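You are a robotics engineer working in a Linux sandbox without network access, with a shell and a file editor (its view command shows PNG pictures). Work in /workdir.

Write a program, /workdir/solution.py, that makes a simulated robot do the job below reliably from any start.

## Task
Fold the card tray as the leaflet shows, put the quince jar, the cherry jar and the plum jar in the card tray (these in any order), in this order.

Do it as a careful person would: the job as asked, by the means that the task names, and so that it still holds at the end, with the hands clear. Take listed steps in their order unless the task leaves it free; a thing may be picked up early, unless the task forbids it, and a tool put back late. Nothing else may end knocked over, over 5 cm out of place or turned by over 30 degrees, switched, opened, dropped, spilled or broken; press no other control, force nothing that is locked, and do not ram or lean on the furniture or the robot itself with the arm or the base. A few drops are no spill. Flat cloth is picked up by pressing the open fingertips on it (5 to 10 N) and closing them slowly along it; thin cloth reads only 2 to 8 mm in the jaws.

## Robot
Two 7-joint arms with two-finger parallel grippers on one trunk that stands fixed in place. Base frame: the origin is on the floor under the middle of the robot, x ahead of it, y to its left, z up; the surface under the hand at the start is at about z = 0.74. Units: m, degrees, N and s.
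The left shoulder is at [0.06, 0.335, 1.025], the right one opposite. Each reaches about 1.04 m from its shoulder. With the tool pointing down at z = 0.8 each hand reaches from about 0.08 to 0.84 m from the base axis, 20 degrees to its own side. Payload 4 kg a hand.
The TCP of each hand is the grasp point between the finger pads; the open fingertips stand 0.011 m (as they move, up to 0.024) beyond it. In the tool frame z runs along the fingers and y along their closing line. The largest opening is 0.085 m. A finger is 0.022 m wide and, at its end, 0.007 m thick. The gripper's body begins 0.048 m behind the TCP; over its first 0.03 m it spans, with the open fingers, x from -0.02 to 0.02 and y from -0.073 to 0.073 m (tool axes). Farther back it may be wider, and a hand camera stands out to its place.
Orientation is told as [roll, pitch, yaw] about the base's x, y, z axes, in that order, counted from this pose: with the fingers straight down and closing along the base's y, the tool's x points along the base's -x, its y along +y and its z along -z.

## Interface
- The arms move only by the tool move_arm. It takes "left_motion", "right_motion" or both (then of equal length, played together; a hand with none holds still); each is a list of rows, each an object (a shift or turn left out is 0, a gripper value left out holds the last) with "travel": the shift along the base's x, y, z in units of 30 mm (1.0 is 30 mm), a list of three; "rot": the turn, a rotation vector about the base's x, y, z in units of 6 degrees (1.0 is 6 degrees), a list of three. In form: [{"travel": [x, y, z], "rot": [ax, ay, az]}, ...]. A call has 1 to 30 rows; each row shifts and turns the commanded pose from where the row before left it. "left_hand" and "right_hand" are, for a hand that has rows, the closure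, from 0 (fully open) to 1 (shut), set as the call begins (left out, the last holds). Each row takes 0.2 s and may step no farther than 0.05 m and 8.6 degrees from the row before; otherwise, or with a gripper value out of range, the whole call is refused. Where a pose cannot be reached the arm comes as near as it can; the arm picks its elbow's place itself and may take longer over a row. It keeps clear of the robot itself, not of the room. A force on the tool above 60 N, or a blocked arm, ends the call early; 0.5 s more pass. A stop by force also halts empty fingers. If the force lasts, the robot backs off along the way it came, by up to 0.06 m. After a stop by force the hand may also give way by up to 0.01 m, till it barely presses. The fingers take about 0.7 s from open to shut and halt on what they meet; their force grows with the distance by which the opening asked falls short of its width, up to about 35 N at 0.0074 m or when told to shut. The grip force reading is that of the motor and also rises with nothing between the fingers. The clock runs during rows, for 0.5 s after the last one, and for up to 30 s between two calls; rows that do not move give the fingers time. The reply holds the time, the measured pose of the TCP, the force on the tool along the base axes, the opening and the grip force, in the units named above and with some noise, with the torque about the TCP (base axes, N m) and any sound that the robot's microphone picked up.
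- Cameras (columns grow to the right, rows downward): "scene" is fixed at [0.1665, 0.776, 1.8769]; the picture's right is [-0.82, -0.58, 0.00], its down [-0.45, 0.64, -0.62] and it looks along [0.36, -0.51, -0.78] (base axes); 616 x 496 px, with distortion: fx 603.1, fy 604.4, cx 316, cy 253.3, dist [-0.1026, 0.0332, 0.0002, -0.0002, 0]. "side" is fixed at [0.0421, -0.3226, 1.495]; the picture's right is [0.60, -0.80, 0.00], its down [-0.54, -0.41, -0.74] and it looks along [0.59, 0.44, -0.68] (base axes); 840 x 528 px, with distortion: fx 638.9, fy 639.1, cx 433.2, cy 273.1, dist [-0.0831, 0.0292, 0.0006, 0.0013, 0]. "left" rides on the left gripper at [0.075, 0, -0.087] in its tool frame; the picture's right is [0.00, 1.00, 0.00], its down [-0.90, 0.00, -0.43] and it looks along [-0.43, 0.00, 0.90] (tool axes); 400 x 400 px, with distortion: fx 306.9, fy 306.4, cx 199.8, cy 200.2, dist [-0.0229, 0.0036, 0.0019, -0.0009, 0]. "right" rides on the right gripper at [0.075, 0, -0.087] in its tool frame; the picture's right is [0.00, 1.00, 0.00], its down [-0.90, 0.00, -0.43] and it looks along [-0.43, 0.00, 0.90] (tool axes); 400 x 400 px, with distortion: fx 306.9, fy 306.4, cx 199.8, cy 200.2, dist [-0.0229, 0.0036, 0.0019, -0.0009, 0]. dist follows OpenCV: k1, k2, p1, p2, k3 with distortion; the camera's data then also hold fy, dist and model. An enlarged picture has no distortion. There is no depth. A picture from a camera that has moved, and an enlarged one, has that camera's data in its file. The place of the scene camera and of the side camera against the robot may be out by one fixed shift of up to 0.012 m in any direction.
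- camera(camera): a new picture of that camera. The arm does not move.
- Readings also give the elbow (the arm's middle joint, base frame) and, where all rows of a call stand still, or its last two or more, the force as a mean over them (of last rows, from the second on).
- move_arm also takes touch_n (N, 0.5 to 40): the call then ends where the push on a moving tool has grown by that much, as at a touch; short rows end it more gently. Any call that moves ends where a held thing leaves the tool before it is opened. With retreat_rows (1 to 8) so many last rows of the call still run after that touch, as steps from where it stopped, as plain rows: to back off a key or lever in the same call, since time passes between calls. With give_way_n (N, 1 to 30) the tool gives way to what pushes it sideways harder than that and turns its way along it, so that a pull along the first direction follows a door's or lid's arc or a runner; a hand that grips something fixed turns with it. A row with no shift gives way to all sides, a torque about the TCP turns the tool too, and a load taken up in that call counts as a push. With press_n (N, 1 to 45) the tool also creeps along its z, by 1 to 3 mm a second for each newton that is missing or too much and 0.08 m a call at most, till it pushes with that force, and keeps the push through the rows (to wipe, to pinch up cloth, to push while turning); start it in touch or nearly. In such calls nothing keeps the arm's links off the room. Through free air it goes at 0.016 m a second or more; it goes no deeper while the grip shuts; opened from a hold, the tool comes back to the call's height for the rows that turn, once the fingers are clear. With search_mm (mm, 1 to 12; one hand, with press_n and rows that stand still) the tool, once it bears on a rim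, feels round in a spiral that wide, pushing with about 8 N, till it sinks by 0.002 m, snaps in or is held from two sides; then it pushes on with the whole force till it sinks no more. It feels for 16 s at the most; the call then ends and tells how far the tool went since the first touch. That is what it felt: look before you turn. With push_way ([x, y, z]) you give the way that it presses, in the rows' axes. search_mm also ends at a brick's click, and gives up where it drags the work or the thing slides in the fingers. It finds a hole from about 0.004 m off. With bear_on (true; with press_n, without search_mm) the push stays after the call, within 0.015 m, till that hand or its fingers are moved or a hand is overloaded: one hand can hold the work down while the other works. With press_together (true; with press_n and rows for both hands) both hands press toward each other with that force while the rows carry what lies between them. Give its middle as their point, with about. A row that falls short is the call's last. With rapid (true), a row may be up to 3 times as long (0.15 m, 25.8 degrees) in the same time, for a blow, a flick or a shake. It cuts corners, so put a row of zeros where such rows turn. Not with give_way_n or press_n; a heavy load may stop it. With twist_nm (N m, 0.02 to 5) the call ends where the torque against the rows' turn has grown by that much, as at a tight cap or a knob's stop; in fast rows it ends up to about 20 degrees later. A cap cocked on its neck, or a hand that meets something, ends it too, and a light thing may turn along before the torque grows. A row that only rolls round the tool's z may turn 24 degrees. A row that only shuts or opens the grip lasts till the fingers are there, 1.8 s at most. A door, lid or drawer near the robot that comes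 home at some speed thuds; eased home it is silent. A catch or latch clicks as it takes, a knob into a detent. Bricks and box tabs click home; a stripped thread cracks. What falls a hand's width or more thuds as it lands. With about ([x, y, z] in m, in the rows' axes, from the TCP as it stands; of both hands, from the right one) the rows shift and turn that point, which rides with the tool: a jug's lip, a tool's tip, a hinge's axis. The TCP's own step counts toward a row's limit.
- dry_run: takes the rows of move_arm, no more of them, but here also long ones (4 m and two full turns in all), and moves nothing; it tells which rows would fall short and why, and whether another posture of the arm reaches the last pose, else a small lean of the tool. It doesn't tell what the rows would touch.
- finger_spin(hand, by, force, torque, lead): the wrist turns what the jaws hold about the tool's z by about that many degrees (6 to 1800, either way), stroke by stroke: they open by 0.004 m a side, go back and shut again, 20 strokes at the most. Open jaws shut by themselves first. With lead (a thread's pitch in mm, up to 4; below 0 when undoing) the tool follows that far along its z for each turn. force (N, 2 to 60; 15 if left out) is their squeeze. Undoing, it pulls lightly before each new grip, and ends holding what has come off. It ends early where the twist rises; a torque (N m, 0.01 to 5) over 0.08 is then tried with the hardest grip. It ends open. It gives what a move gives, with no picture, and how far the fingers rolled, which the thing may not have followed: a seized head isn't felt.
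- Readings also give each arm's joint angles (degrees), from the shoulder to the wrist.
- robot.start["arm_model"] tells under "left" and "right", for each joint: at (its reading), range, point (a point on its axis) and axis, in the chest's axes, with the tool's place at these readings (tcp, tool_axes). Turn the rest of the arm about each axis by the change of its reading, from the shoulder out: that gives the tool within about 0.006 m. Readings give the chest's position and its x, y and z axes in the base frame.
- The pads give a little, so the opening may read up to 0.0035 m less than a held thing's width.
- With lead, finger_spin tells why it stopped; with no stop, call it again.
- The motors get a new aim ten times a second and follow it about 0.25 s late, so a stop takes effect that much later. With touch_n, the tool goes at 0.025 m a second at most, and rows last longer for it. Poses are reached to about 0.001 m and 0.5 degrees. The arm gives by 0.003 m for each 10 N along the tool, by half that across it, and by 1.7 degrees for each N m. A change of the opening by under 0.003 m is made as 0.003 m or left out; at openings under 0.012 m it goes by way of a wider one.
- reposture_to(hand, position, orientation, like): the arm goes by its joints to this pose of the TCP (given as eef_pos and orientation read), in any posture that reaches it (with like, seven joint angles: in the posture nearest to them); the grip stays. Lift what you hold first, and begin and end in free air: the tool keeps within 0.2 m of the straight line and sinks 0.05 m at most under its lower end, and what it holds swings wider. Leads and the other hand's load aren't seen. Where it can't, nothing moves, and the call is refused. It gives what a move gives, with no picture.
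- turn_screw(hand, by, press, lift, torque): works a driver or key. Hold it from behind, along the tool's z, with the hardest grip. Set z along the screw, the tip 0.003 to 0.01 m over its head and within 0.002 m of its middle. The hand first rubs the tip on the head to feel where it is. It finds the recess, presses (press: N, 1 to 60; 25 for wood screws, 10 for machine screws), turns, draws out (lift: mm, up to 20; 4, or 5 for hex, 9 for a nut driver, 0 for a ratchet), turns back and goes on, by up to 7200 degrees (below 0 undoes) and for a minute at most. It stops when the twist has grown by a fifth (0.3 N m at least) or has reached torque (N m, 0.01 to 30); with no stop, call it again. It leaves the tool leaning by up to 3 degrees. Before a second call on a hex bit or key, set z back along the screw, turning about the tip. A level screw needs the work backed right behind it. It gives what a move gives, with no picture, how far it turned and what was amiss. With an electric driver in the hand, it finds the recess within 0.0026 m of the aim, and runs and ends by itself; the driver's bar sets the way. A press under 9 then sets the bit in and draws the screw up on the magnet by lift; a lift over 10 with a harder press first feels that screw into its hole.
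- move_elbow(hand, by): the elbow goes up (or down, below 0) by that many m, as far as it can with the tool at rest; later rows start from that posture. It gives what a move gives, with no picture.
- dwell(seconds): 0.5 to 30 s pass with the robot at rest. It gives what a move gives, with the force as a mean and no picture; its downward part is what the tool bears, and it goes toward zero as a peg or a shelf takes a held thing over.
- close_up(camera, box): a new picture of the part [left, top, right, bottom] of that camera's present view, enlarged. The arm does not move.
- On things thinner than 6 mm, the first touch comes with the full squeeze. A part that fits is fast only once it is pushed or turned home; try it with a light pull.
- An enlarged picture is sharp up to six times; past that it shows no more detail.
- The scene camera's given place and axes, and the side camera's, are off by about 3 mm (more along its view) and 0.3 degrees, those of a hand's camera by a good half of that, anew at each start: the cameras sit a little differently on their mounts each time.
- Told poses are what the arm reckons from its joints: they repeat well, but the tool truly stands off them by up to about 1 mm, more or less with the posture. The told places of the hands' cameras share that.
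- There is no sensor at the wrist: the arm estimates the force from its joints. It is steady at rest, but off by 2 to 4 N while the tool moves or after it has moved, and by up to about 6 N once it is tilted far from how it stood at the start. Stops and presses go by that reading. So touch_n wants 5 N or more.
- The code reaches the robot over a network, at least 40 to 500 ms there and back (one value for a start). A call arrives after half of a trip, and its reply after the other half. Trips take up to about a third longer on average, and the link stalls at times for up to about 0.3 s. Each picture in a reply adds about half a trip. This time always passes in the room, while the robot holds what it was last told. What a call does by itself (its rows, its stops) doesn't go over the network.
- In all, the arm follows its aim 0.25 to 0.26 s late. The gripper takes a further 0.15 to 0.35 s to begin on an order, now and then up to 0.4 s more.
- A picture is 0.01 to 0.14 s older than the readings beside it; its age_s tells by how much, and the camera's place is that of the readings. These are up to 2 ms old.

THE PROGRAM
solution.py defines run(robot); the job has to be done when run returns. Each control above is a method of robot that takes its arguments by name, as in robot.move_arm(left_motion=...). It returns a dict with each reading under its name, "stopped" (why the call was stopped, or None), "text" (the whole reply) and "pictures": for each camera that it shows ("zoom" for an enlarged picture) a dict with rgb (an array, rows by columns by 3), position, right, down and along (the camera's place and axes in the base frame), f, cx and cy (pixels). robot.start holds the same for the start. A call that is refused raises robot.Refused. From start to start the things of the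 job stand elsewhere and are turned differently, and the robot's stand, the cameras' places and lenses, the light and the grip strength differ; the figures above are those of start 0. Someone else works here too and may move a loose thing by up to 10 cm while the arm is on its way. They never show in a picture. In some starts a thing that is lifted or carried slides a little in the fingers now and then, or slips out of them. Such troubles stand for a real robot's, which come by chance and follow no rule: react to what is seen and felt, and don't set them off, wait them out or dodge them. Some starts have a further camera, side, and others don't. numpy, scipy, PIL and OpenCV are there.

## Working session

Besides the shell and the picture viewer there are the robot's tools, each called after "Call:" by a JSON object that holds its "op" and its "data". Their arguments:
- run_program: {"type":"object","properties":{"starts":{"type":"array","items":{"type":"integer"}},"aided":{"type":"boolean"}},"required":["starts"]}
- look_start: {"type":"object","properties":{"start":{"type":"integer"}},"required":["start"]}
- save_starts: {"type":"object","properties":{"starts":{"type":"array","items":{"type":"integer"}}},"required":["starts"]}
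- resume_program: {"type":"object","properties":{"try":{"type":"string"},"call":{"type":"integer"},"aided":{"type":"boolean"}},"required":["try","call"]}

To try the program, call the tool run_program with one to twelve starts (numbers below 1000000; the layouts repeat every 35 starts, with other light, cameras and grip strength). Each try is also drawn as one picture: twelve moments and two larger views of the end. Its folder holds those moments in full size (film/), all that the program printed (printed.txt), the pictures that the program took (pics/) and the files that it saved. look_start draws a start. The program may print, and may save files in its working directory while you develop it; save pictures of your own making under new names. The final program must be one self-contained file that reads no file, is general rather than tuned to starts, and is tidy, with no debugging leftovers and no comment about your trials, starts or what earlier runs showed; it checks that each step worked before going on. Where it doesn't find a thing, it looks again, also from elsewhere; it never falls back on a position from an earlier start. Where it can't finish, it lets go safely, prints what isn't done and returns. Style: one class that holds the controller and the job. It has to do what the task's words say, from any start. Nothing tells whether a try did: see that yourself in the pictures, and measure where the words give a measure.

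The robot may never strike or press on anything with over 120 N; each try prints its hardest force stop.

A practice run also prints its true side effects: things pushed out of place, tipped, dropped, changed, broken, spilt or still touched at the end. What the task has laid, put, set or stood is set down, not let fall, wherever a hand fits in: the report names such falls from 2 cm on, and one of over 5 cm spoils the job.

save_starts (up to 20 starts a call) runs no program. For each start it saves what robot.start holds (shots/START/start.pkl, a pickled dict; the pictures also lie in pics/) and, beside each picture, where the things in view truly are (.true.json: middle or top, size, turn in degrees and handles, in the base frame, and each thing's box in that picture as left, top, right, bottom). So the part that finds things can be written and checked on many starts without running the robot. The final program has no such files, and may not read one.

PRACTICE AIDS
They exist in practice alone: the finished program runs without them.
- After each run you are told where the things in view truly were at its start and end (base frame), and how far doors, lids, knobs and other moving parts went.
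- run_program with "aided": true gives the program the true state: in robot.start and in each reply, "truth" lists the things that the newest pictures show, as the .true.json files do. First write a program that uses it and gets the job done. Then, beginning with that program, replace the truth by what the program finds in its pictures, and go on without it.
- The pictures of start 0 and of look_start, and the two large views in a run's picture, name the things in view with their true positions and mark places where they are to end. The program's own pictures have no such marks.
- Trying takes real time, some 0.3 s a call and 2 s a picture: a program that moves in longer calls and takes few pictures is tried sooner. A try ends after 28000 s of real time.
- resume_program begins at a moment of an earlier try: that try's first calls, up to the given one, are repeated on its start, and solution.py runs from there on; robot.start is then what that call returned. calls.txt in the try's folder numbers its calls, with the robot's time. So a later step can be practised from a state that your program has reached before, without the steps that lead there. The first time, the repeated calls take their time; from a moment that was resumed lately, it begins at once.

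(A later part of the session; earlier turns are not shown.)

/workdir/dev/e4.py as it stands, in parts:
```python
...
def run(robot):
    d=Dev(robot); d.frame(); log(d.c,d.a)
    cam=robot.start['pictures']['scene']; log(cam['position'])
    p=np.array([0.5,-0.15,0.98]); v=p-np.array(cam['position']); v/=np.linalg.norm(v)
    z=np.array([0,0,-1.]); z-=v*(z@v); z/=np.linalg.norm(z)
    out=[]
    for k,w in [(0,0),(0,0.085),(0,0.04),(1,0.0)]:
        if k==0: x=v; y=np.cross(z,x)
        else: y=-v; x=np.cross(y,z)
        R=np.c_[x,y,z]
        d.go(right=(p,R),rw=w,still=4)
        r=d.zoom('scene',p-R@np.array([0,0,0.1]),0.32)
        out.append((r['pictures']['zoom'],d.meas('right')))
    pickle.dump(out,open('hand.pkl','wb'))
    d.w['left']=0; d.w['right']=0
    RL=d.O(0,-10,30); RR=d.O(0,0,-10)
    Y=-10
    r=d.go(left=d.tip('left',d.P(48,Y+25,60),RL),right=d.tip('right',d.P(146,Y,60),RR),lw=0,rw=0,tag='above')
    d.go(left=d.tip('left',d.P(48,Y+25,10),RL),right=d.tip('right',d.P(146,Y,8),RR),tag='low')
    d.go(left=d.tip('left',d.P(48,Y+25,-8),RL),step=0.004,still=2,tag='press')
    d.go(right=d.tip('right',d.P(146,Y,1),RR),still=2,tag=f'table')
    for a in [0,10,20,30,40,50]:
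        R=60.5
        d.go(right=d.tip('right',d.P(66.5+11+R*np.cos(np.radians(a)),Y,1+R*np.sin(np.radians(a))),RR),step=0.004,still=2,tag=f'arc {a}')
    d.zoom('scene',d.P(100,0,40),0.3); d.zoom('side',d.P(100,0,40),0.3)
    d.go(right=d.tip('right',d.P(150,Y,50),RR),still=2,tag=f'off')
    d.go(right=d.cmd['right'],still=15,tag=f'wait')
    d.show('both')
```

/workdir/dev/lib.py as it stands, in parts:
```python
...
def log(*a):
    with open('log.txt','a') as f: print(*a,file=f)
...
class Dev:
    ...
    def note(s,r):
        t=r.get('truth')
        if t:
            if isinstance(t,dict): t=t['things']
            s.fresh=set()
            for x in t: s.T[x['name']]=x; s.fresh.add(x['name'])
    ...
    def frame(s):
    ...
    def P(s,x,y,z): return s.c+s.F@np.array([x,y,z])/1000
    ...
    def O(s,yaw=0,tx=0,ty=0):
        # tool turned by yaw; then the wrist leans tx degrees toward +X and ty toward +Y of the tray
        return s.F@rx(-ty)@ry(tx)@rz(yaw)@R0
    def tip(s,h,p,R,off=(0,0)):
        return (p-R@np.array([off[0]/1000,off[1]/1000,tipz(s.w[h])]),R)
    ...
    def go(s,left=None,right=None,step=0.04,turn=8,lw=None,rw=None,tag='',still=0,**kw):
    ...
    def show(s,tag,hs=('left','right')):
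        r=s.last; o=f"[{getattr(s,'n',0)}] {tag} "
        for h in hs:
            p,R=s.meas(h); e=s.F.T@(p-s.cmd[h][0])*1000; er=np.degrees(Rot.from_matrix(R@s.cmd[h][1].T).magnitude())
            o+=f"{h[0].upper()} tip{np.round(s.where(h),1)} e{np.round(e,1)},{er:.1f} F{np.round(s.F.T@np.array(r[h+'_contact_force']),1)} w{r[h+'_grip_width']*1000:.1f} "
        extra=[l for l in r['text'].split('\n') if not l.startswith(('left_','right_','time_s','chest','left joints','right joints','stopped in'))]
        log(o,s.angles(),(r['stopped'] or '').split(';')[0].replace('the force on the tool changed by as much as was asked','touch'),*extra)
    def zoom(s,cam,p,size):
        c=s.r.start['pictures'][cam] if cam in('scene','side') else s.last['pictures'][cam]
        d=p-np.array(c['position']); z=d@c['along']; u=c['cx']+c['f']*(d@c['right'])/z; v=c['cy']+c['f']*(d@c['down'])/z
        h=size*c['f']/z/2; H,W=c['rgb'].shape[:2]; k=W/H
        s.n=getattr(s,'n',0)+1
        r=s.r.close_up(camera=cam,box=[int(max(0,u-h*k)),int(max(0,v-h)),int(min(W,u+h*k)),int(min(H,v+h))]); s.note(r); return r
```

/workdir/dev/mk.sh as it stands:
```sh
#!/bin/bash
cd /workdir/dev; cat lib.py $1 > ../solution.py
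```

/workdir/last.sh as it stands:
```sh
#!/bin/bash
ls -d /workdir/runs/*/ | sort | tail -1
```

Call:
{"op": "run_program", "data": {"starts": [20], "aided": true}}

```text
start 20: the program ran to its end; ended at 57 s after 36 calls; force stops 0; side effects: harvest is still touched; picture: runs/010_start20/film.png
truly, at the start (base frame, m): card tray middle [0.498, 0.08, 0.741], turned -98.0 degrees; quince jar middle [0.54, 0.473, 0.776], turned -148.0 degrees; card tray inside top [0.502, 0.08, 0.743], turned -98.0 degrees; cherry jar middle [0.515, -0.421, 0.776], turned -160.0 degrees; plum jar middle [0.5, -0.311, 0.776], turned -101.0 degrees; card tray front wall middle [0.401, 0.095, 0.741], turned to 0.0 degrees (shut 90.0, open 0.0); card tray left front ear middle [0.424, 0.243, 0.741], turned to 0.0 degrees (shut 90.0, open 0.0); card tray left outer wall middle [0.52, 0.234, 0.741], turned to 0.0 degrees (shut 90.0, open 0.0); card tray right inner wall middle [0.465, -0.141, 0.741], turned to 0.0 degrees (shut 90.0, open 0.0); card tray left wall top middle [0.525, 0.268, 0.741], turned to 0.0 degrees (shut 90.0, open 0.0); card tray right wall top middle [0.47, -0.108, 0.741], turned to 0.0 degrees (shut 90.0, open 0.0); card tray back wall middle [0.595, 0.066, 0.741], turned to 0.0 degrees (shut 90.0, open 0.0); card tray left inner wall middle [0.53, 0.302, 0.741], turned to 0.0 degrees (shut 90.0, open 0.0); card tray left back ear middle [0.615, 0.215, 0.741], turned to 0.0 degrees (shut 90.0, open 0.0); card tray right outer wall middle [0.475, -0.073, 0.741], turned to 0.0 degrees (shut 90.0, open 0.0); card tray right front ear middle [0.38, -0.054, 0.741], turned to 0.0 degrees (shut 90.0, open 0.0)
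truly, at the end (base frame, m): card tray middle [0.497, 0.08, 0.741], turned -99.0 degrees; quince jar middle [0.54, 0.473, 0.776], turned -148.0 degrees; card tray inside top [0.501, 0.079, 0.743], turned -99.0 degrees; cherry jar middle [0.515, -0.421, 0.776], turned -160.0 degrees; plum jar middle [0.5, -0.311, 0.776], turned -101.0 degrees; card tray right outer wall middle [0.474, -0.074, 0.741], turned to 0.0 degrees (shut 90.0, open 0.0); card tray right inner wall middle [0.463, -0.142, 0.742], turned to -0.0 degrees (shut 90.0, open 0.0); card tray right wall top middle [0.469, -0.108, 0.742], turned to -0.0 degrees (shut 90.0, open 0.0); card tray right back ear middle [0.569, -0.083, 0.75], turned to -0.0 degrees (shut 90.0, open 0.0); card tray right front ear middle [0.379, -0.054, 0.742], turned to 0.0 degrees (shut 90.0, open 0.0); card tray back wall middle [0.593, 0.065, 0.751], turned to 16.8 degrees (shut 90.0, open 0.0); card tray front wall middle [0.4, 0.094, 0.742], turned to 0.0 degrees (shut 90.0, open 0.0); card tray left outer wall middle [0.521, 0.233, 0.742], turned to 0.0 degrees (shut 90.0, open 0.0); card tray left back ear middle [0.614, 0.213, 0.75], turned to -0.0 degrees (shut 90.0, open 0.0); card tray left front ear middle [0.424, 0.242, 0.742], turned to 0.0 degrees (shut 90.0, open 0.0); card tray left wall top middle [0.526, 0.267, 0.742], turned to 0.0 degrees (shut 90.0, open 0.0)
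truly, parts that move: card tray front wall turns from 90 (shut) to 0 (open) degrees: 0 at the start, 0 to 0 on the way, 0 at the end; card tray left front ear turns from 90 (shut) to 0 (open) degrees: 0 at the start, 0 to 0 on the way, 0 at the end; card tray left outer wall turns from 90 (shut) to 0 (open) degrees: 0 at the start, 0 to 0 on the way, 0 at the end; card tray right inner wall turns from 90 (shut) to 0 (open) degrees: 0 at the start, 0 to 0 on the way, -0 at the end; card tray left wall top turns from 90 (shut) to 0 (open) degrees: 0 at the start, 0 to 0 on the way, 0 at the end; card tray right wall top turns from 90 (shut) to 0 (open) degrees: 0 at the start, 0 to 0 on the way, -0 at the end; card tray back wall turns from 90 (shut) to 0 (open) degrees: 0 at the start, 0 to 42.9 on the way, 16.8 at the end; card tray left inner wall turns from 90 (shut) to 0 (open) degrees: 0 at the start, 0 to 0 on the way, -0 at the end
```

```bash
cd /workdir; D=$(./last.sh); cat $D/log.txt
```

```text
[0.498 0.08  0.74 ] -8.339976065723533
[1] above L tip[-0.8 -0.  60.2] e[-0.8 -0.   0.2],0.1 F[1.9 2.5 2.2] w0.0 R tip[145.6 -10.3  59.8] e[-0.4 -0.1 -0.2],0.4 F[ 0.5 -0.4 -0.9] w0.0  |[0 0 1] a0 t0 
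[2] low L tip[-1.1  0.2  9.8] e[-1.   0.2 -0.2],0.3 F[0.6 1.2 3.3] w0.0 R tip[146.  -10.7   7.8] e[-0.  -0.6 -0.2],0.2 F[ 0.8 -0.2 -0.4] w0.0  |[0 0 1] a0 t0 
[3] press L tip[0.1 0.  2.5] e[ 0.1  0.3 19.3],0.7 F[-9.2  7.  45.4] w0.0  |[0 0 1] a0 t0 
[4] table R tip[145.  -10.8   0.1] e[-1.  -0.7  0.6],0.2 F[ 1.3 -0.   1.8] w0.0  |[0 0 1] a0 t0 
[5] arc 0 R tip[140.1 -10.8   1.2] e[14.8 -1.9  5.2],2.1 F[21.2  4.6 -0.2] w0.0  BW=1 |[0 0 1] a0 t0 
[6] arc 5 R tip[139.4 -11.5   4.4] e[14.2 -2.6  4.3],2.1 F[21.6  4.6 -1. ] w0.0  BW=4 |[-1  0  1] a-1 t0 
[7] arc 10 R tip[139.1 -11.6   7.9] e[14.5 -2.7  3.7],2.1 F[21.4  4.2 -1.6] w0.0  BW=7 |[-1  0  1] a-1 t0 
[8] arc 15 R tip[138.  -11.7  12.7] e[14.3 -2.8  4.5],2.1 F[21.2  5.  -1. ] w0.0  BW=11 |[-1  0  1] a-1 t0 
[9] arc 20 R tip[136.8 -11.9  17.1] e[14.2 -3.   5. ],2.3 F[21.9  5.2 -1. ] w0.0  BW=15 |[-1  0  1] a-1 t0 
[10] arc 25 R tip[135.3 -12.2  21.8] e[14.3 -3.3  5.9],2.2 F[21.5  5.5  0. ] w0.0  BW=20 |[-1  0  1] a-1 t0 
[11] arc 30 R tip[133.9 -12.   25.8] e[14.9 -3.1  6.3],2.2 F[21.2  3.9  1.2] w0.0  BW=24 |[-1  0  1] a-1 t0 
[12] arc 35 R tip[131.7 -11.9  30.6] e[14.8 -3.1  7.6],2.2 F[20.8  3.1  3.6] w0.0  BW=29 |[-1  0  1] a-1 t0 
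[13] arc 40 R tip[129.  -12.2  35.1] e[14.6 -3.3  8.9],2.1 F[20.2  1.9  5.2] w0.0  BW=33 |[-1  0  1] a-1 t0 
[14] arc 45 R tip[126.3 -12.3  39.3] e[14.7 -3.4 10.1],2.1 F[20.5  1.3  7.1] w0.0  BW=38 |[-1  0  1] a-1 t0 
[15] arc 50 R tip[122.8 -12.2  43.4] e[14.3 -3.3 11.4],2.0 F[18.6  0.6  8.9] w0.0  BW=43 |[-1 -1  1] a-1 t0 
[16] back 45 50 R tip[124.7 -12.1  41.2] e[11.2 -3.1  9.8],1.6 F[14.8 -0.6  7.1] w0.0  BW=40 |[-1 -1  1] a-1 t0 
[17] back 40 52 R tip[127.4 -12.1  37.4] e[ 9.6 -3.2  8. ],1.4 F[14.2 -0.4  6.6] w0.0  BW=36 |[-1 -1  1] a-1 t0 
[18] back 35 54 R tip[130.6 -12.4  32.5] e[ 8.4 -3.4  5.5],1.0 F[11.7 -1.6  4.7] w0.0  BW=30 |[-1 -1  1] a-1 t0 
[19] back 30 56 R tip[132.9 -12.3  28.1] e[ 6.6 -3.3  4.1],0.8 F[ 9.7 -1.5  4. ] w0.0  BW=26 |[-1 -1  1] a-1 t0 
[20] back 25 58 R tip[135.  -12.1  23.8] e[ 4.7 -3.1  3.3],0.6 F[ 7.8 -2.4  3.2] w0.0  BW=22 |[-1 -1  1] a-1 t0 
[21] back 20 60 R tip[136.8 -11.9  18.5] e[ 2.8 -2.9  2. ],0.4 F[ 4.7 -2.7  1.5] w0.0  BW=17 |[-1 -1  1] a-1 t0 
[22] back 20 70 R tip[142.9  -9.4  21. ] e[-0.3 -0.4  1.1],0.1 F[-0.   0.3  0. ] w0.0  BW=17 |[-1 -1  1] a-1 t0 
[23] off L tip[-0.3  0.4 29.8] e[-0.3  0.4 -0.2],0.1 F[-0.4  0.4  1.5] w0.0 R tip[159.9 -11.1  70.2] e[ 0.  -1.1  0.2],0.3 F[1.1 0.1 0. ] w0.0  BW=17 |[-1  0  1] a-1 t0 
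[24] over L tip[-95.4 -59.6  29.6] e[-0.4  0.4 -0.4],0.1 F[-0.3  1.9  2.2] w0.0 R tip[   1.1 -270.   120.1] e[1.2 0.  0.1],0.1 F[0.6 0.7 0.2] w0.0  BW=17 |[-1  0  1] a-1 t0 
[25] over L tip[ -1.2 -94.6  29.8] e[-1.2  0.4 -0.2],0.1 F[-0.8  1.6  4.4] w0.0 R tip[   0.1 -268.6   10.9] e[ 0.2 -0.6  0.9],0.1 F[ 1.3  0.5 -0.5] w0.0  BW=17 |[-1  0  1] a-1 t0 
[26] down L tip[ -0.3 -95.    2.9] e[-0.3  0.1 10.8],0.4 F[-5.5  6.5 26. ] w0.0 R tip[   0.3 -268.8    1. ] e[ 0.4 -0.8  1.5],0.1 F[ 1.5 -1.2  0.8] w0.0  BW=17 |[-1  0  1] a-1 t0 
[27] end 0 R tip[   0.6 -260.     1. ] e[ 0.6 -0.7  1.5],0.1 F[ 0.  -2.2  1.6] w0.0  BW=17 |[-1  0  1] a-1 t0 
[28] end 3 R tip[   0.4 -259.4    7.5] e[ 0.4 -0.6  1.3],0.1 F[ 1.2 -0.3 -1.1] w0.0  BW=17 |[-1  0  1] a-1 t0 
[29] end 6 R tip[   0.5 -258.2   13.7] e[ 0.5 -0.2  0.8],0.1 F[ 0.9  0.3 -1.3] w0.0  BW=17 |[-1  0  1] a-1 t0 
[30] end 10 R tip[   0.8 -256.8   22.4] e[ 0.9 -0.4  0.7],0.1 F[-0.1 -0.6 -0.9] w0.0  BW=17 |[-1  0  1] a-1 t0 
[31] end 15 R tip[  -0.1 -253.4   32.7] e[-0.   0.1  0.2],0.1 F[ 0.7 -0.9 -1. ] w0.0  BW=17 |[-1  0  1] a-1 t0 
[32] end 20 R tip[  -0.4 -250.8   43.2] e[-0.3 -1.2  0.3],0.1 F[ 0.7 -0.6 -0.5] w0.0  BW=17 |[-1  0  1] a-1 t0 
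[33] end 25 R tip[   0.3 -246.    53.3] e[ 0.4 -1.1  0.3],0.1 F[ 1.7 -1.2 -1.8] w0.0  BW=17 |[-1  0  1] a-1 t0 
[34] end 30 R tip[   0.3 -239.5   62.2] e[ 0.3 -0.1 -0.3],0.1 F[-0.1 -1.2  0.2] w0.0  BW=17 |[-1  0  1] a-1 t0 
[36] both L tip[ -0.  -95.3   2.9] e[ 0.  -0.1 10.8],0.5 F[-5.2  6.3 25.9] w0.0 R tip[   0.3 -239.5   62.2] e[ 0.3 -0.1 -0.3],0.1 F[-0.1 -1.2  0.2] w0.0  BW=17 |[-1  0  1] a-1 t0 
```

```bash
cd /workdir/dev && python3 - <<'EOF'
s=open('lib.py').read()
s=s.replace("""        c=s.r.start['pictures'][cam] if cam in('scene','side') else s.last['pictures'][cam]
""","""        if not hasattr(s,'cams'): s.cams=dict(s.r.start['pictures'])
        if cam not in s.cams or cam in('left','right'):
            s.cams[cam]=s.r.camera(camera=cam)['pictures'][cam]; s.n=getattr(s,'n',0)+1
        c=s.cams[cam]
""")
open('lib.py','w').write(s)
EOF
cat > e8.py <<'EOF'
import pickle
def run(robot):
    d=Dev(robot); d.frame(); log(d.c,d.a)
    out=[]
    for h,y in(('right',-190),('left',190)):
        R=d.O(0,25.4,0)
        d.go(**{h:(d.P(110,y,150),R)})
    for h in('right','left'):
        out.append(robot.camera(camera=h)['pictures'][h])
        for box in ([50,50,225,225],[175,50,350,225],[50,150,225,325],[175,150,350,325]): out.append(robot.close_up(camera=h,box=box)['pictures']['zoom'])
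    pickle.dump((out,d.c,d.a),open('pics.pkl','wb'))
    d.w['left']=0; d.w['right']=0
    RL=d.O(0,0,30); RR=d.O(0,0,0)
    Y=-10
    r=d.go(left=d.tip('left',d.P(0,Y+25,60),RL),right=d.tip('right',d.P(146,Y,60),RR),lw=0,rw=0,tag='above')
    d.go(left=d.tip('left',d.P(0,Y+25,10),RL),right=d.tip('right',d.P(146,Y,8),RR),tag='low')
    d.go(left=d.tip('left',d.P(0,Y+25,-16),RL),step=0.004,still=1,tag='press')
    d.go(right=d.tip('right',d.P(144,Y,-5),RR),step=0.004,still=1,tag=f'table')
    def arc(a,R=50): return d.tip('right',d.P(66.5+11+R*np.cos(np.radians(a)),Y+1,-7+(R+4)*np.sin(np.radians(a))),RR)
    for a in [0,15,30,45,60,70]:
        r=d.go(right=[arc(b) for b in np.arange(max(a-10,0),a+1,5)],step=0.003,still=1,tag=f'arc {a}')
    def push(a):
        t=np.radians(a)
        if a<90: return d.tip('right',d.P(66.5+11+63.5*np.cos(t)+1.5*np.sin(t),Y,63.5*np.sin(t)-13),RR)
        return d.tip('right',d.P(66.5+11+50*np.cos(t)+1.5*np.sin(t),Y,1.5+50*np.sin(t)),RR)
    d.go(right=[d.tip('right',d.P(115,Y,54),RR),d.tip('right',d.P(130,Y,45),RR),d.tip('right',d.P(140,Y,25),RR)],step=0.006,tag='off')
    lo=40
    for top in [90,105,120,135]:
        d.go(right=[push(a) for a in range(lo,top+1,5)],step=0.006,still=1,tag=f'push {top}')
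        lo=top-45
        d.go(right=[push(a) for a in range(top,lo-1,-5)],step=0.006,still=1,tag=f'back {top}')
        if top==120:
            for k in range(2):
                r=robot.dwell(seconds=10); d.note(r); d.show('dwell')
    d.zoom('scene',d.P(50,0,40),0.3); d.zoom('side',d.P(50,0,40),0.3)
    d.show('both')
EOF
./mk.sh e8.py
```

```text
(no output)
```

Call:
{"op": "run_program", "data": {"starts": [20], "aided": true}}

```text
start 20: the program ran to its end; ended at 76 s after 35 calls; force stops 0; side effects: harvest is still touched; harvest back is still touched; picture: runs/011_start20/film.png
truly, at the start (base frame, m): card tray middle [0.498, 0.08, 0.741], turned -98.0 degrees; quince jar middle [0.54, 0.473, 0.776], turned -148.0 degrees; card tray inside top [0.502, 0.08, 0.743], turned -98.0 degrees; cherry jar middle [0.515, -0.421, 0.776], turned -160.0 degrees; plum jar middle [0.5, -0.311, 0.776], turned -101.0 degrees; card tray front wall middle [0.401, 0.095, 0.741], turned to 0.0 degrees (shut 90.0, open 0.0); card tray left front ear middle [0.424, 0.243, 0.741], turned to 0.0 degrees (shut 90.0, open 0.0); card tray left outer wall middle [0.52, 0.234, 0.741], turned to 0.0 degrees (shut 90.0, open 0.0); card tray right inner wall middle [0.465, -0.141, 0.741], turned to 0.0 degrees (shut 90.0, open 0.0); card tray left wall top middle [0.525, 0.268, 0.741], turned to 0.0 degrees (shut 90.0, open 0.0); card tray right wall top middle [0.47, -0.108, 0.741], turned to 0.0 degrees (shut 90.0, open 0.0); card tray back wall middle [0.595, 0.066, 0.741], turned to 0.0 degrees (shut 90.0, open 0.0); card tray left inner wall middle [0.53, 0.302, 0.741], turned to 0.0 degrees (shut 90.0, open 0.0); card tray left back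 ear middle [0.615, 0.215, 0.741], turned to 0.0 degrees (shut 90.0, open 0.0); card tray right outer wall middle [0.475, -0.073, 0.741], turned to 0.0 degrees (shut 90.0, open 0.0); card tray right front ear middle [0.38, -0.054, 0.741], turned to 0.0 degrees (shut 90.0, open 0.0)
truly, at the end (base frame, m): card tray middle [0.497, 0.079, 0.741], turned -99.0 degrees; quince jar middle [0.54, 0.473, 0.776], turned -148.0 degrees; card tray inside top [0.501, 0.079, 0.743], turned -99.0 degrees; cherry jar middle [0.515, -0.421, 0.776], turned -160.0 degrees; plum jar middle [0.5, -0.311, 0.776], turned -101.0 degrees; card tray back wall middle [0.563, 0.069, 0.773], turned to 89.9 degrees (shut 90.0, open 0.0); card tray front wall middle [0.4, 0.094, 0.742], turned to 0.0 degrees (shut 90.0, open 0.0); card tray left outer wall middle [0.521, 0.233, 0.742], turned to 0.1 degrees (shut 90.0, open 0.0); card tray left back ear middle [0.586, 0.217, 0.772], turned to 0.0 degrees (shut 90.0, open 0.0); card tray right back ear middle [0.54, -0.079, 0.772], turned to 0.0 degrees (shut 90.0, open 0.0); card tray left front ear middle [0.424, 0.242, 0.742], turned to 0.0 degrees (shut 90.0, open 0.0); card tray left wall top middle [0.526, 0.267, 0.742], turned to 0.0 degrees (shut 90.0, open 0.0); card tray right outer wall middle [0.473, -0.074, 0.742], turned to 0.0 degrees (shut 90.0, open 0.0); card tray left inner wall middle [0.531, 0.301, 0.742], turned to -0.0 degrees (shut 90.0, open 0.0); card tray right front ear middle [0.379, -0.054, 0.742], turned to 0.0 degrees (shut 90.0, open 0.0); card tray right wall top middle [0.468, -0.108, 0.742], turned to -0.0 degrees (shut 90.0, open 0.0)
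truly, parts that move: card tray front wall turns from 90 (shut) to 0 (open) degrees: 0 at the start, 0 to 0 on the way, 0 at the end; card tray left front ear turns from 90 (shut) to 0 (open) degrees: 0 at the start, 0 to 0 on the way, 0 at the end; card tray left outer wall turns from 90 (shut) to 0 (open) degrees: 0 at the start, 0 to 0.1 on the way, 0.1 at the end; card tray right inner wall turns from 90 (shut) to 0 (open) degrees: 0 at the start, 0 to 0 on the way, 0 at the end; card tray left wall top turns from 90 (shut) to 0 (open) degrees: 0 at the start, 0 to 0 on the way, 0 at the end; card tray right wall top turns from 90 (shut) to 0 (open) degrees: 0 at the start, 0 to 0 on the way, -0 at the end; card tray back wall turns from 90 (shut) to 0 (open) degrees: 0 at the start, 0 to 132.7 on the way, 89.9 at the end; card tray left inner wall turns from 90 (shut) to 0 (open) degrees: 0 at the start, 0 to 0 on the way, -0 at the end
```

```bash
cd /workdir; D=$(./last.sh); cat $D/log.txt; cat > dev/ortho.py <<EOF
import pickle,numpy as np,cv2
out,c0,a=pickle.load(open('$D/pics.pkl','rb'))
t=np.radians(a); F=np.array([[np.cos(t),-np.sin(t),0],[np.sin(t),np.cos(t),0],[0,0,1]])
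y,x=np.meshgrid(np.arange(-275,-85,0.2),np.arange(-140,140,0.2))
P=c0+np.stack([x,y,0*x+3],-1)@F.T/1000
im=np.zeros(x.shape+(3,),'u1')
for c in out[:5]:
    Q=P-c['position']; z=Q@c['along']; u=(c['cx']+c['f']*(Q@c['right'])/z).astype('f4'); v=(c['cy']+c['f']*(Q@c['down'])/z).astype('f4')
    m=(u>0)&(u<399)&(v>0)&(v<399)
    im[m]=cv2.remap(c['rgb'],u,v,cv2.INTER_CUBIC)[m]
im=np.ascontiguousarray(im.transpose(1,0,2))
for a in range(-140,140,10):
    cv2.line(im,((a+140)*5,0),((a+140)*5,12),(255,0,0),1); cv2.putText(im,str(a),((a+140)*5+1,24),0,0.4,(255,0,0))
for a in range(-270,-85,10):
    cv2.line(im,(0,(a+275)*5),(12,(a+275)*5),(255,0,0),1); cv2.putText(im,str(a),(14,(a+275)*5+4),0,0.4,(255,0,0))
cv2.imwrite('/workdir/view/ortho.png',im[...,::-1])
EOF
python3 dev/ortho.py
```

```text
[0.498 0.08  0.74 ] -8.339976065723533
[1]  R tip[ 105.4 -189.9  139.4] e[0.4 0.1 0. ],0.2 F[ 1.5 -0.6  0.8] w85.2  |[0 0 1] a0 t0 
[2]  L tip[103.8 190.1 138.8] e[-1.1  0.1 -0.6],0.2 F[0.1 1.4 1.2] w85.2  |[0 0 1] a0 t0 
[3] above L tip[-0.6 14.8 60.1] e[-0.6 -0.3  0.1],0.2 F[0.4 1.7 1.3] w0.0 R tip[145.9  -9.3  59.9] e[-0.   0.8 -0.1],0.2 F[-0.2 -0.2 -0.5] w0.0  |[0 0 1] a0 t0 
[4] low L tip[-1.  14.6  9.6] e[-1.  -0.4 -0.4],0.1 F[0.1 1.7 1.7] w0.0 R tip[146.5 -10.2   7.5] e[ 0.5 -0.2 -0.5],0.1 F[-0.2  0.6  0.4] w0.0  |[0 0 1] a0 t0 
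[5] press L tip[-0.3 14.8  2.5] e[-0.4 -0.  18.4],0.6 F[-10.2   7.4  39.1] w0.0  |[0 0 1] a0 t0 
[6] table R tip[144.4  -9.6   0.4] e[0.3 0.4 5.4],0.1 F[-2.  -1.5  7.2] w0.0  |[0 0 1] a0 t0 
[7] arc 0 R tip[140.2  -9.4   0.3] e[12.1 -0.7  7.3],1.6 F[16.1  3.2  2.8] w0.0  |[0 0 1] a0 t0 
[8] arc 15 R tip[137.7 -10.6  10. ] e[11.3 -1.7  3. ],1.6 F[16.9  2.9 -2. ] w0.0  BW=9 |[-1  0  1] a-1 t0 
[9] arc 30 R tip[133.9 -10.9  24.9] e[12.4 -2.   4.9],1.8 F[17.5  2.3 -0.8] w0.0  BW=23 |[-1  0  1] a-1 t0 
[10] arc 45 R tip[126.6 -10.7  38.6] e[13.1 -1.9  7.4],1.8 F[16.5  1.3  4.1] w0.0  BW=37 |[-1  0  1] a-1 t0 
[11] arc 60 R tip[115.2 -10.8  50.2] e[12.1 -2.  10.4],1.6 F[15.1 -1.3  8.2] w0.0  BW=52 |[-1  0  1] a-1 t0 
[12] arc 70 R tip[106.5 -10.7  56.1] e[11.3 -1.9 12.4],1.6 F[13.3 -2.7 11.5] w0.0  BW=62 |[-1  0  1] a-1 t0 
[13] off R tip[138.8  -9.5  25.5] e[-1.2  0.5  0.5],0.1 F[ 0.6 -0.8  1.2] w0.0  BW=28 |[-1  0  1] a-1 t0 
[14] push 90 R tip[ 81.3 -10.7  53.5] e[ 2.2 -0.7  2. ],0.4 F[ 6.  -0.8  0.8] w0.0  BW=86 |[-1  0  1] a-1 t0 
[15] back 90 R tip[122.2 -10.4  31.9] e[-1.3 -0.4 -0. ],0.1 F[0.2 0.1 1. ] w0.0  BW=44 |[-1  0  1] a-1 t0 
[16] push 105 R tip[67.5 -9.9 52.6] e[ 1.4 -0.   2.8],0.4 F[5.6 1.  0.4] w0.0  BW=101 |[-1  0  1] a-1 t0 
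[17] back 105 R tip[109.1  -9.2  42.2] e[-1.4  0.8  0.2],0.1 F[ 0.4 -0.4  0.6] w0.0  BW=59 |[-1  0  1] a-1 t0 
[18] push 120 R tip[ 54.7 -10.   47.4] e[ 0.8 -0.1  2.6],0.3 F[ 6.5 -0.6  2.1] w0.0  BW=116 |[-1  0  1] a-1 t0 
[19] back 120 R tip[94.2 -9.9 49.1] e[-1.1  0.1  0.8],0.1 F[0.8 0.1 0. ] w0.0  BW=74 |[-1  0  1] a-1 t0 
[19] dwell L tip[-0.4 14.2  2.4] e[-0.5 -0.5 18.3],0.7 F[-10.1   6.9  40.9] w0.0 R tip[94.2 -9.9 49.1] e[-1.1  0.1  0.8],0.1 F[0.8 0.1 0. ] w0.0  BW=74 |[-1  0  1] a-1 t0 
[19] dwell L tip[-0.4 14.2  2.4] e[-0.5 -0.5 18.3],0.7 F[-10.1   6.9  40.9] w0.0 R tip[94.2 -9.9 49.1] e[-1.1  0.1  0.8],0.1 F[0.8 0.1 0. ] w0.0  BW=74 |[-1 -1  1] a-1 t0 
[20] push 135 R tip[43.4 -9.5 39.3] e[0.1 0.5 2.4],0.2 F[4.6 1.2 2.7] w0.0  BW=133 |[-1 -1  1] a-1 t0 
[21] back 135 R tip[78.  -9.5 51.6] e[-1.   0.5  0.1],0.1 F[ 0.8 -0.8  0.4] w0.0  BW=90 |[-1 -1  1] a-1 t0 
[23] both L tip[-0.  13.8  2.4] e[-0.1 -1.  18.3],0.7 F[-9.4  6.4 40.6] w0.0 R tip[78.  -9.5 51.6] e[-1.   0.5  0.1],0.1 F[ 0.8 -0.8  0.4] w0.0  BW=90 |[-1 -1  1] a-1 t0 
```

View /workdir/view/ortho.png

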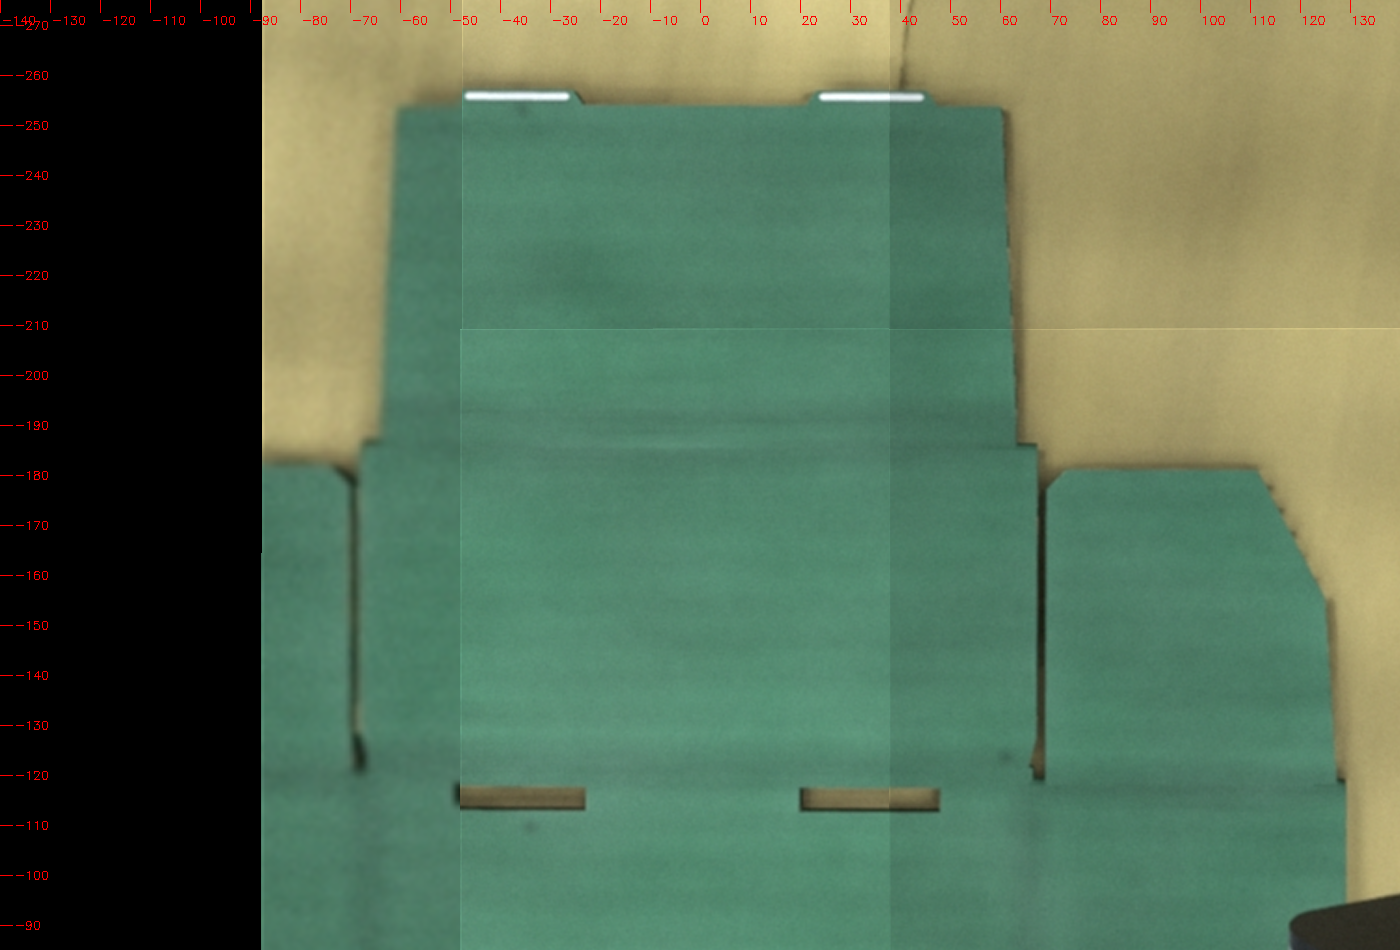

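```bash
cd /workdir/dev && cat >> lib.py <<'EOF'

def cs(a): return np.cos(np.radians(a)),np.sin(np.radians(a))
SY={'left':1,'right':-1}; OTHER={'left':'right','right':'left'}
def hold(d,h,x,y,depth=16,tilt=30,yaw=0,approach=True):
    R=d.O(yaw,0,SY[h]*tilt); d.w[h]=0
    if approach: d.go(**{h:[d.tip(h,d.P(x,y,90),R),d.tip(h,d.P(x,y,12),R)],h[0]+'w':0},tag='hold over')
    d.go(**{h:d.tip(h,d.P(x,y,-depth),R)},step=0.005,still=1,tag='hold')
def wall(d,sx,h,Y,top=133):
    R=d.O(0,0,0); d.w[h]=0
    T=lambda x,z: d.tip(h,d.P(sx*x,Y,z),R)
    d.go(**{h:[T(146,100),T(146,10)],h[0]+'w':0},tag='wall over')
    d.go(**{h:T(144,-3)},step=0.004,tag='table')
    def arc(a,r=49): c,s=cs(a); return T(77.5+r*c,-6+(r+4)*s)
    d.go(**{h:[arc(a) for a in range(0,71,5)]},step=0.005,still=1,tag='arc')
    d.go(**{h:[T(115,54),T(130,45),T(140,22)]},step=0.008,tag='off')
    def push(a):
        c,s=cs(a)
        if a<90: return T(77.5+63.5*c+1.5*s,63.5*s-13)
        return T(77.5+50*c+1.5*s,1.5+50*s)
    d.go(**{h:[push(a) for a in np.linspace(35,top,15)]},step=0.008,still=1,tag='push')
    d.go(**{h:[push(a) for a in np.linspace(top,90,7)]+[T(90,55),T(95,100)]},step=0.01,tag='back')
def ear(d,sx,h,top=130,r=44,z=30):
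    sy=SY[h]; R=d.O(0,0,0); d.w[h]=0
    def at(a,z=z,gap=0):
        c,s=cs(a); sup=1.5+11*abs(c)+12.5*abs(s)+gap
        # ear direction (-s,c) in (outward x, outward y); outer normal (c,s)
        rr=r
        x=66.5-rr*s+1.5*c+11*np.clip(c*4,-1,1)+gap*c; y=120+rr*c+1.5*s+12.5*np.clip(s*4,-1,1)+gap*s
        return d.tip(h,d.P(sx*x,sy*y,z),R)
    d.go(**{h:[at(0,100,16),at(0,z,16)]},tag='ear over')
    d.go(**{h:[at(a) for a in np.linspace(0,top,16)]},step=0.01,still=1,tag='ear push')
    d.go(**{h:[at(a) for a in np.linspace(top,80,6)]+[at(75,z,5),at(75,100,5)]},step=0.012,tag='ear back')
EOF
cat > e9.py <<'EOF'
def run(robot):
    d=Dev(robot); d.frame(); log(d.c,d.a)
    hold(d,'left',0,15)
    wall(d,-1,'right',-10)
    d.go(right=d.tip('right',d.P(0,-90,130),d.O()))
    d.frame()
    wall(d,1,'right',-10)
    d.frame()
    d.go(right=d.tip('right',d.P(95,-160,110),d.O()))
    ear(d,1,'right'); ear(d,-1,'right')
    d.zoom('scene',d.P(0,-120,40),0.3); d.zoom('side',d.P(0,-120,40),0.3)
    d.show('both')
EOF
./mk.sh e9.py
cat > sheet.py <<'EOF'
import sys,glob,cv2,numpy as np,os
D=sorted(glob.glob('/workdir/runs/*/'))[-1] if len(sys.argv)<2 or sys.argv[1]=='-' else glob.glob(f'/workdir/runs/{sys.argv[1]}*/')[0]
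pat=sys.argv[2] if len(sys.argv)>2 else '*zoom'
cols=int(sys.argv[3]) if len(sys.argv)>3 else 4
h=int(sys.argv[4]) if len(sys.argv)>4 else 360
fs=sorted(glob.glob(D+f'pics/{pat}.png'))
if len(sys.argv)>5: fs=eval('fs['+sys.argv[5]+']')
ims=[]
for f in fs:
    im=cv2.imread(f); w=int(h*1.25); k=h/im.shape[0]; im=cv2.resize(im,None,fx=k,fy=k,interpolation=cv2.INTER_AREA)
    t=np.zeros((h,w,3),'u1'); x=max(0,(im.shape[1]-w)//2); im=im[:h,x:x+w]; t[:im.shape[0],:im.shape[1]]=im
    cv2.putText(t,os.path.basename(f)[:-4],(3,14),0,0.5,(0,0,255),1); ims.append(t)
cols=min(cols,len(ims))
while len(ims)%cols: ims.append(ims[0]*0)
cv2.imwrite('/workdir/view/sheet.png',np.vstack([np.hstack(ims[i:i+cols]) for i in range(0,len(ims),cols)]))
EOF
```

```text
(no output)
```

Call:
{"op": "run_program", "data": {"starts": [20], "aided": true}}

```text
start 20: the program ran to its end; ended at 70 s after 24 calls; force stops 0; side effects: harvest is still touched; picture: runs/012_start20/film.png
truly, at the start (base frame, m): card tray middle [0.498, 0.08, 0.741], turned -98.0 degrees; quince jar middle [0.54, 0.473, 0.776], turned -148.0 degrees; card tray inside top [0.502, 0.08, 0.743], turned -98.0 degrees; cherry jar middle [0.515, -0.421, 0.776], turned -160.0 degrees; plum jar middle [0.5, -0.311, 0.776], turned -101.0 degrees; card tray front wall middle [0.401, 0.095, 0.741], turned to 0.0 degrees (shut 90.0, open 0.0); card tray left front ear middle [0.424, 0.243, 0.741], turned to 0.0 degrees (shut 90.0, open 0.0); card tray left outer wall middle [0.52, 0.234, 0.741], turned to 0.0 degrees (shut 90.0, open 0.0); card tray right inner wall middle [0.465, -0.141, 0.741], turned to 0.0 degrees (shut 90.0, open 0.0); card tray left wall top middle [0.525, 0.268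, 0.741], turned to 0.0 degrees (shut 90.0, open 0.0); card tray right wall top middle [0.47, -0.108, 0.741], turned to 0.0 degrees (shut 90.0, open 0.0); card tray back wall middle [0.595, 0.066, 0.741], turned to 0.0 degrees (shut 90.0, open 0.0); card tray left inner wall middle [0.53, 0.302, 0.741], turned to 0.0 degrees (shut 90.0, open 0.0); card tray left back ear middle [0.615, 0.215, 0.741], turned to 0.0 degrees (shut 90.0, open 0.0); card tray right outer wall middle [0.475, -0.073, 0.741], turned to 0.0 degrees (shut 90.0, open 0.0); card tray right front ear middle [0.38, -0.054, 0.741], turned to 0.0 degrees (shut 90.0, open 0.0)
truly, at the end (base frame, m): card tray middle [0.502, 0.078, 0.741], turned -98.0 degrees; quince jar middle [0.54, 0.473, 0.776], turned -148.0 degrees; card tray inside top [0.506, 0.078, 0.743], turned -98.0 degrees; cherry jar middle [0.515, -0.421, 0.776], turned -160.0 degrees; plum jar middle [0.5, -0.311, 0.776], turned -101.0 degrees; card tray front wall middle [0.405, 0.093, 0.742], turned to 0.0 degrees (shut 90.0, open 0.0); card tray back wall middle [0.599, 0.064, 0.742], turned to 0.1 degrees (shut 90.0, open 0.0); card tray right outer wall middle [0.479, -0.075, 0.742], turned to 0.1 degrees (shut 90.0, open 0.0); card tray left outer wall middle [0.525, 0.232, 0.742], turned to 0.1 degrees (shut 90.0, open 0.0); card tray right wall top middle [0.474, -0.11, 0.742], turned to -0.0 degrees (shut 90.0, open 0.0); card tray right front ear middle [0.384, -0.056, 0.742], turned to 0.0 degrees (shut 90.0, open 0.0); card tray right inner wall middle [0.469, -0.144, 0.742], turned to -0.0 degrees (shut 90.0, open 0.0); card tray left front ear middle [0.428, 0.241, 0.742], turned to 0.1 degrees (shut 90.0, open 0.0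); card tray left back ear middle [0.619, 0.212, 0.742], turned to 0.1 degrees (shut 90.0, open 0.0); card tray left wall top middle [0.53, 0.266, 0.742], turned to 0.0 degrees (shut 90.0, open 0.0); card tray right back ear middle [0.576, -0.084, 0.742], turned to 0.0 degrees (shut 90.0, open 0.0)
truly, parts that move: card tray front wall turns from 90 (shut) to 0 (open) degrees: 0 at the start, 0 to 0 on the way, 0 at the end; card tray left front ear turns from 90 (shut) to 0 (open) degrees: 0 at the start, 0 to 0.1 on the way, 0.1 at the end; card tray left outer wall turns from 90 (shut) to 0 (open) degrees: 0 at the start, 0 to 0.1 on the way, 0.1 at the end; card tray right inner wall turns from 90 (shut) to 0 (open) degrees: 0 at the start, 0 to 0 on the way, -0 at the end; card tray left wall top turns from 90 (shut) to 0 (open) degrees: 0 at the start, 0 to 0 on the way, 0 at the end; card tray right wall top turns from 90 (shut) to 0 (open) degrees: 0 at the start, 0 to 0 on the way, -0 at the end; card tray back wall turns from 90 (shut) to 0 (open) degrees: 0 at the start, 0 to 0.1 on the way, 0.1 at the end; card tray left inner wall turns from 90 (shut) to 0 (open) degrees: 0 at the start, 0 to 0 on the way, -0 at the end
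```

```bash
cd /workdir; D=$(./last.sh); cat $D/log.txt; tail -1 $D/calls.txt; python3 dev/sheet.py - '*zoom' 2 480
```

```text
[0.498 0.08  0.74 ] -8.339976065723533
[1] hold over L tip[ 0.2 14.4 12.2] e[ 0.2 -0.5  0.2],0.3 F[-0.4  1.3  3.1] w0.0  |[0 0 1] a0 t0 
[2] hold L tip[-0.1 15.1  2.5] e[-0.1  0.3 18.4],0.7 F[-10.3   7.1  42.4] w0.0  |[0 0 1] a0 t0 
[3] wall over R tip[-144.8   -9.7   10.2] e[1.3 0.2 0.2],0.4 F[-0.6 -0.4 -0.3] w0.0  |[0 0 1] a0 t0 
[4] table R tip[-144.    -9.8   -0.1] e[0.  0.1 2.9],0.3 F[-1.2 -2.5  6.3] w0.0  |[0 0 1] a0 t0 
[5] arc R tip[-93.1  -9.7  43.1] e[ 1.2  0.3 -0.7],0.1 F[1.4 0.5 0.6] w0.0  |[8 0 1] a1 t0 
[6] off R tip[-138.8   -9.5   21. ] e[ 1.2  0.5 -1. ],0.1 F[1.1 0.8 1.3] w0.0  |[8 0 1] a1 t0 
[7] push R tip[-43.9  -9.7  37.1] e[ 0.6  0.3 -1. ],0.1 F[ 0.4  0.5 -0.1] w0.0  |[8 0 1] a1 t0 
[8] back R tip[-94.1 -10.4  99.7] e[ 0.9 -0.5 -0.3],0.1 F[ 0.5 -0.2 -1.5] w0.0  |[8 0 1] a1 t0 
[9]  R tip[  0.4 -89.8 129. ] e[ 0.4  0.2 -1. ],0.1 F[ 0.5 -0.9 -0.6] w0.0  |[8 0 1] a1 t0 
[10] wall over R tip[146.4  -9.2   9.5] e[ 0.3  0.8 -0.5],0.4 F[ 0.7 -0.7  0.2] w0.0  |[0 0 1] a0 t0 
[11] table R tip[145.1  -8.8   0.1] e[1.  1.1 3.1],0.5 F[0.4 0.  4.8] w0.0  |[0 0 1] a0 t0 
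[12] arc R tip[94.5 -9.4 43.6] e[ 0.2  0.6 -0.2],0.1 F[ 1.3  0.3 -0.7] w0.0  |[-4  0  1] a-1 t0 
[13] off R tip[141.1  -9.5  22.1] e[1.  0.5 0.1],0.2 F[-0.8  0.1 -0.5] w0.0  |[-4  0  1] a-1 t0 
[14] push R tip[45.4 -9.9 37.4] e[ 0.8  0.2 -0.7],0.1 F[ 2.1  0.3 -0.9] w0.0  |[-4  0  1] a-1 t0 
[15] back R tip[95.9 -9.9 99.6] e[ 0.8  0.1 -0.4],0.1 F[ 1.1 -0.3 -1.1] w0.0  |[-4 -1  1] a-1 t0 
[16]  R tip[  96.1 -158.4  108.6] e[ 1.2  1.5 -1.4],0.3 F[ 0.8  0.7 -0.2] w0.0  |[0 0 1] a0 t0 
[17] ear over R tip[  96.2 -163.6   29.4] e[ 1.3  0.3 -0.6],0.3 F[0.3 0.3 0.3] w0.0  |[0 0 1] a0 t0 
[18] ear push R tip[  21.7 -104.7   28.8] e[ 1.   0.6 -1.2],0.3 F[ 0.8 -0.6  0. ] w0.0  |[0 0 1] a0 t0 
[19] ear back R tip[  38.  -149.8   99. ] e[ 1.3  0.3 -1. ],0.3 F[ 0.6 -0.3 -0.8] w0.0  |[0 0 1] a0 t0 
[20] ear over R tip[ -93.9 -163.4   28.8] e[ 1.1  0.5 -1.2],0.2 F[0.9 0.1 1.4] w0.0  |[0 0 1] a0 t0 
[21] ear push R tip[ -19.7 -105.1   29.5] e[ 1.2  0.2 -0.5],0.1 F[ 1.7 -0.2  0. ] w0.0  |[0 0 1] a0 t0 
[22] ear back R tip[ -35.6 -150.   100.3] e[1.1 0.2 0.3],0.1 F[ 1.1  0.3 -1.1] w0.0  |[0 0 1] a0 t0 
[24] both L tip[-0.1 15.9  2.8] e[ 3.8 -0.2 18.6],1.0 F[-4.6  5.8 40.9] w0.0 R tip[ -35.6 -150.   100.3] e[1.1 0.2 0.3],0.1 F[ 1.1  0.3 -1.1] w0.0  |[0 0 1] a0 t0 
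24 69.5 s close_up
```

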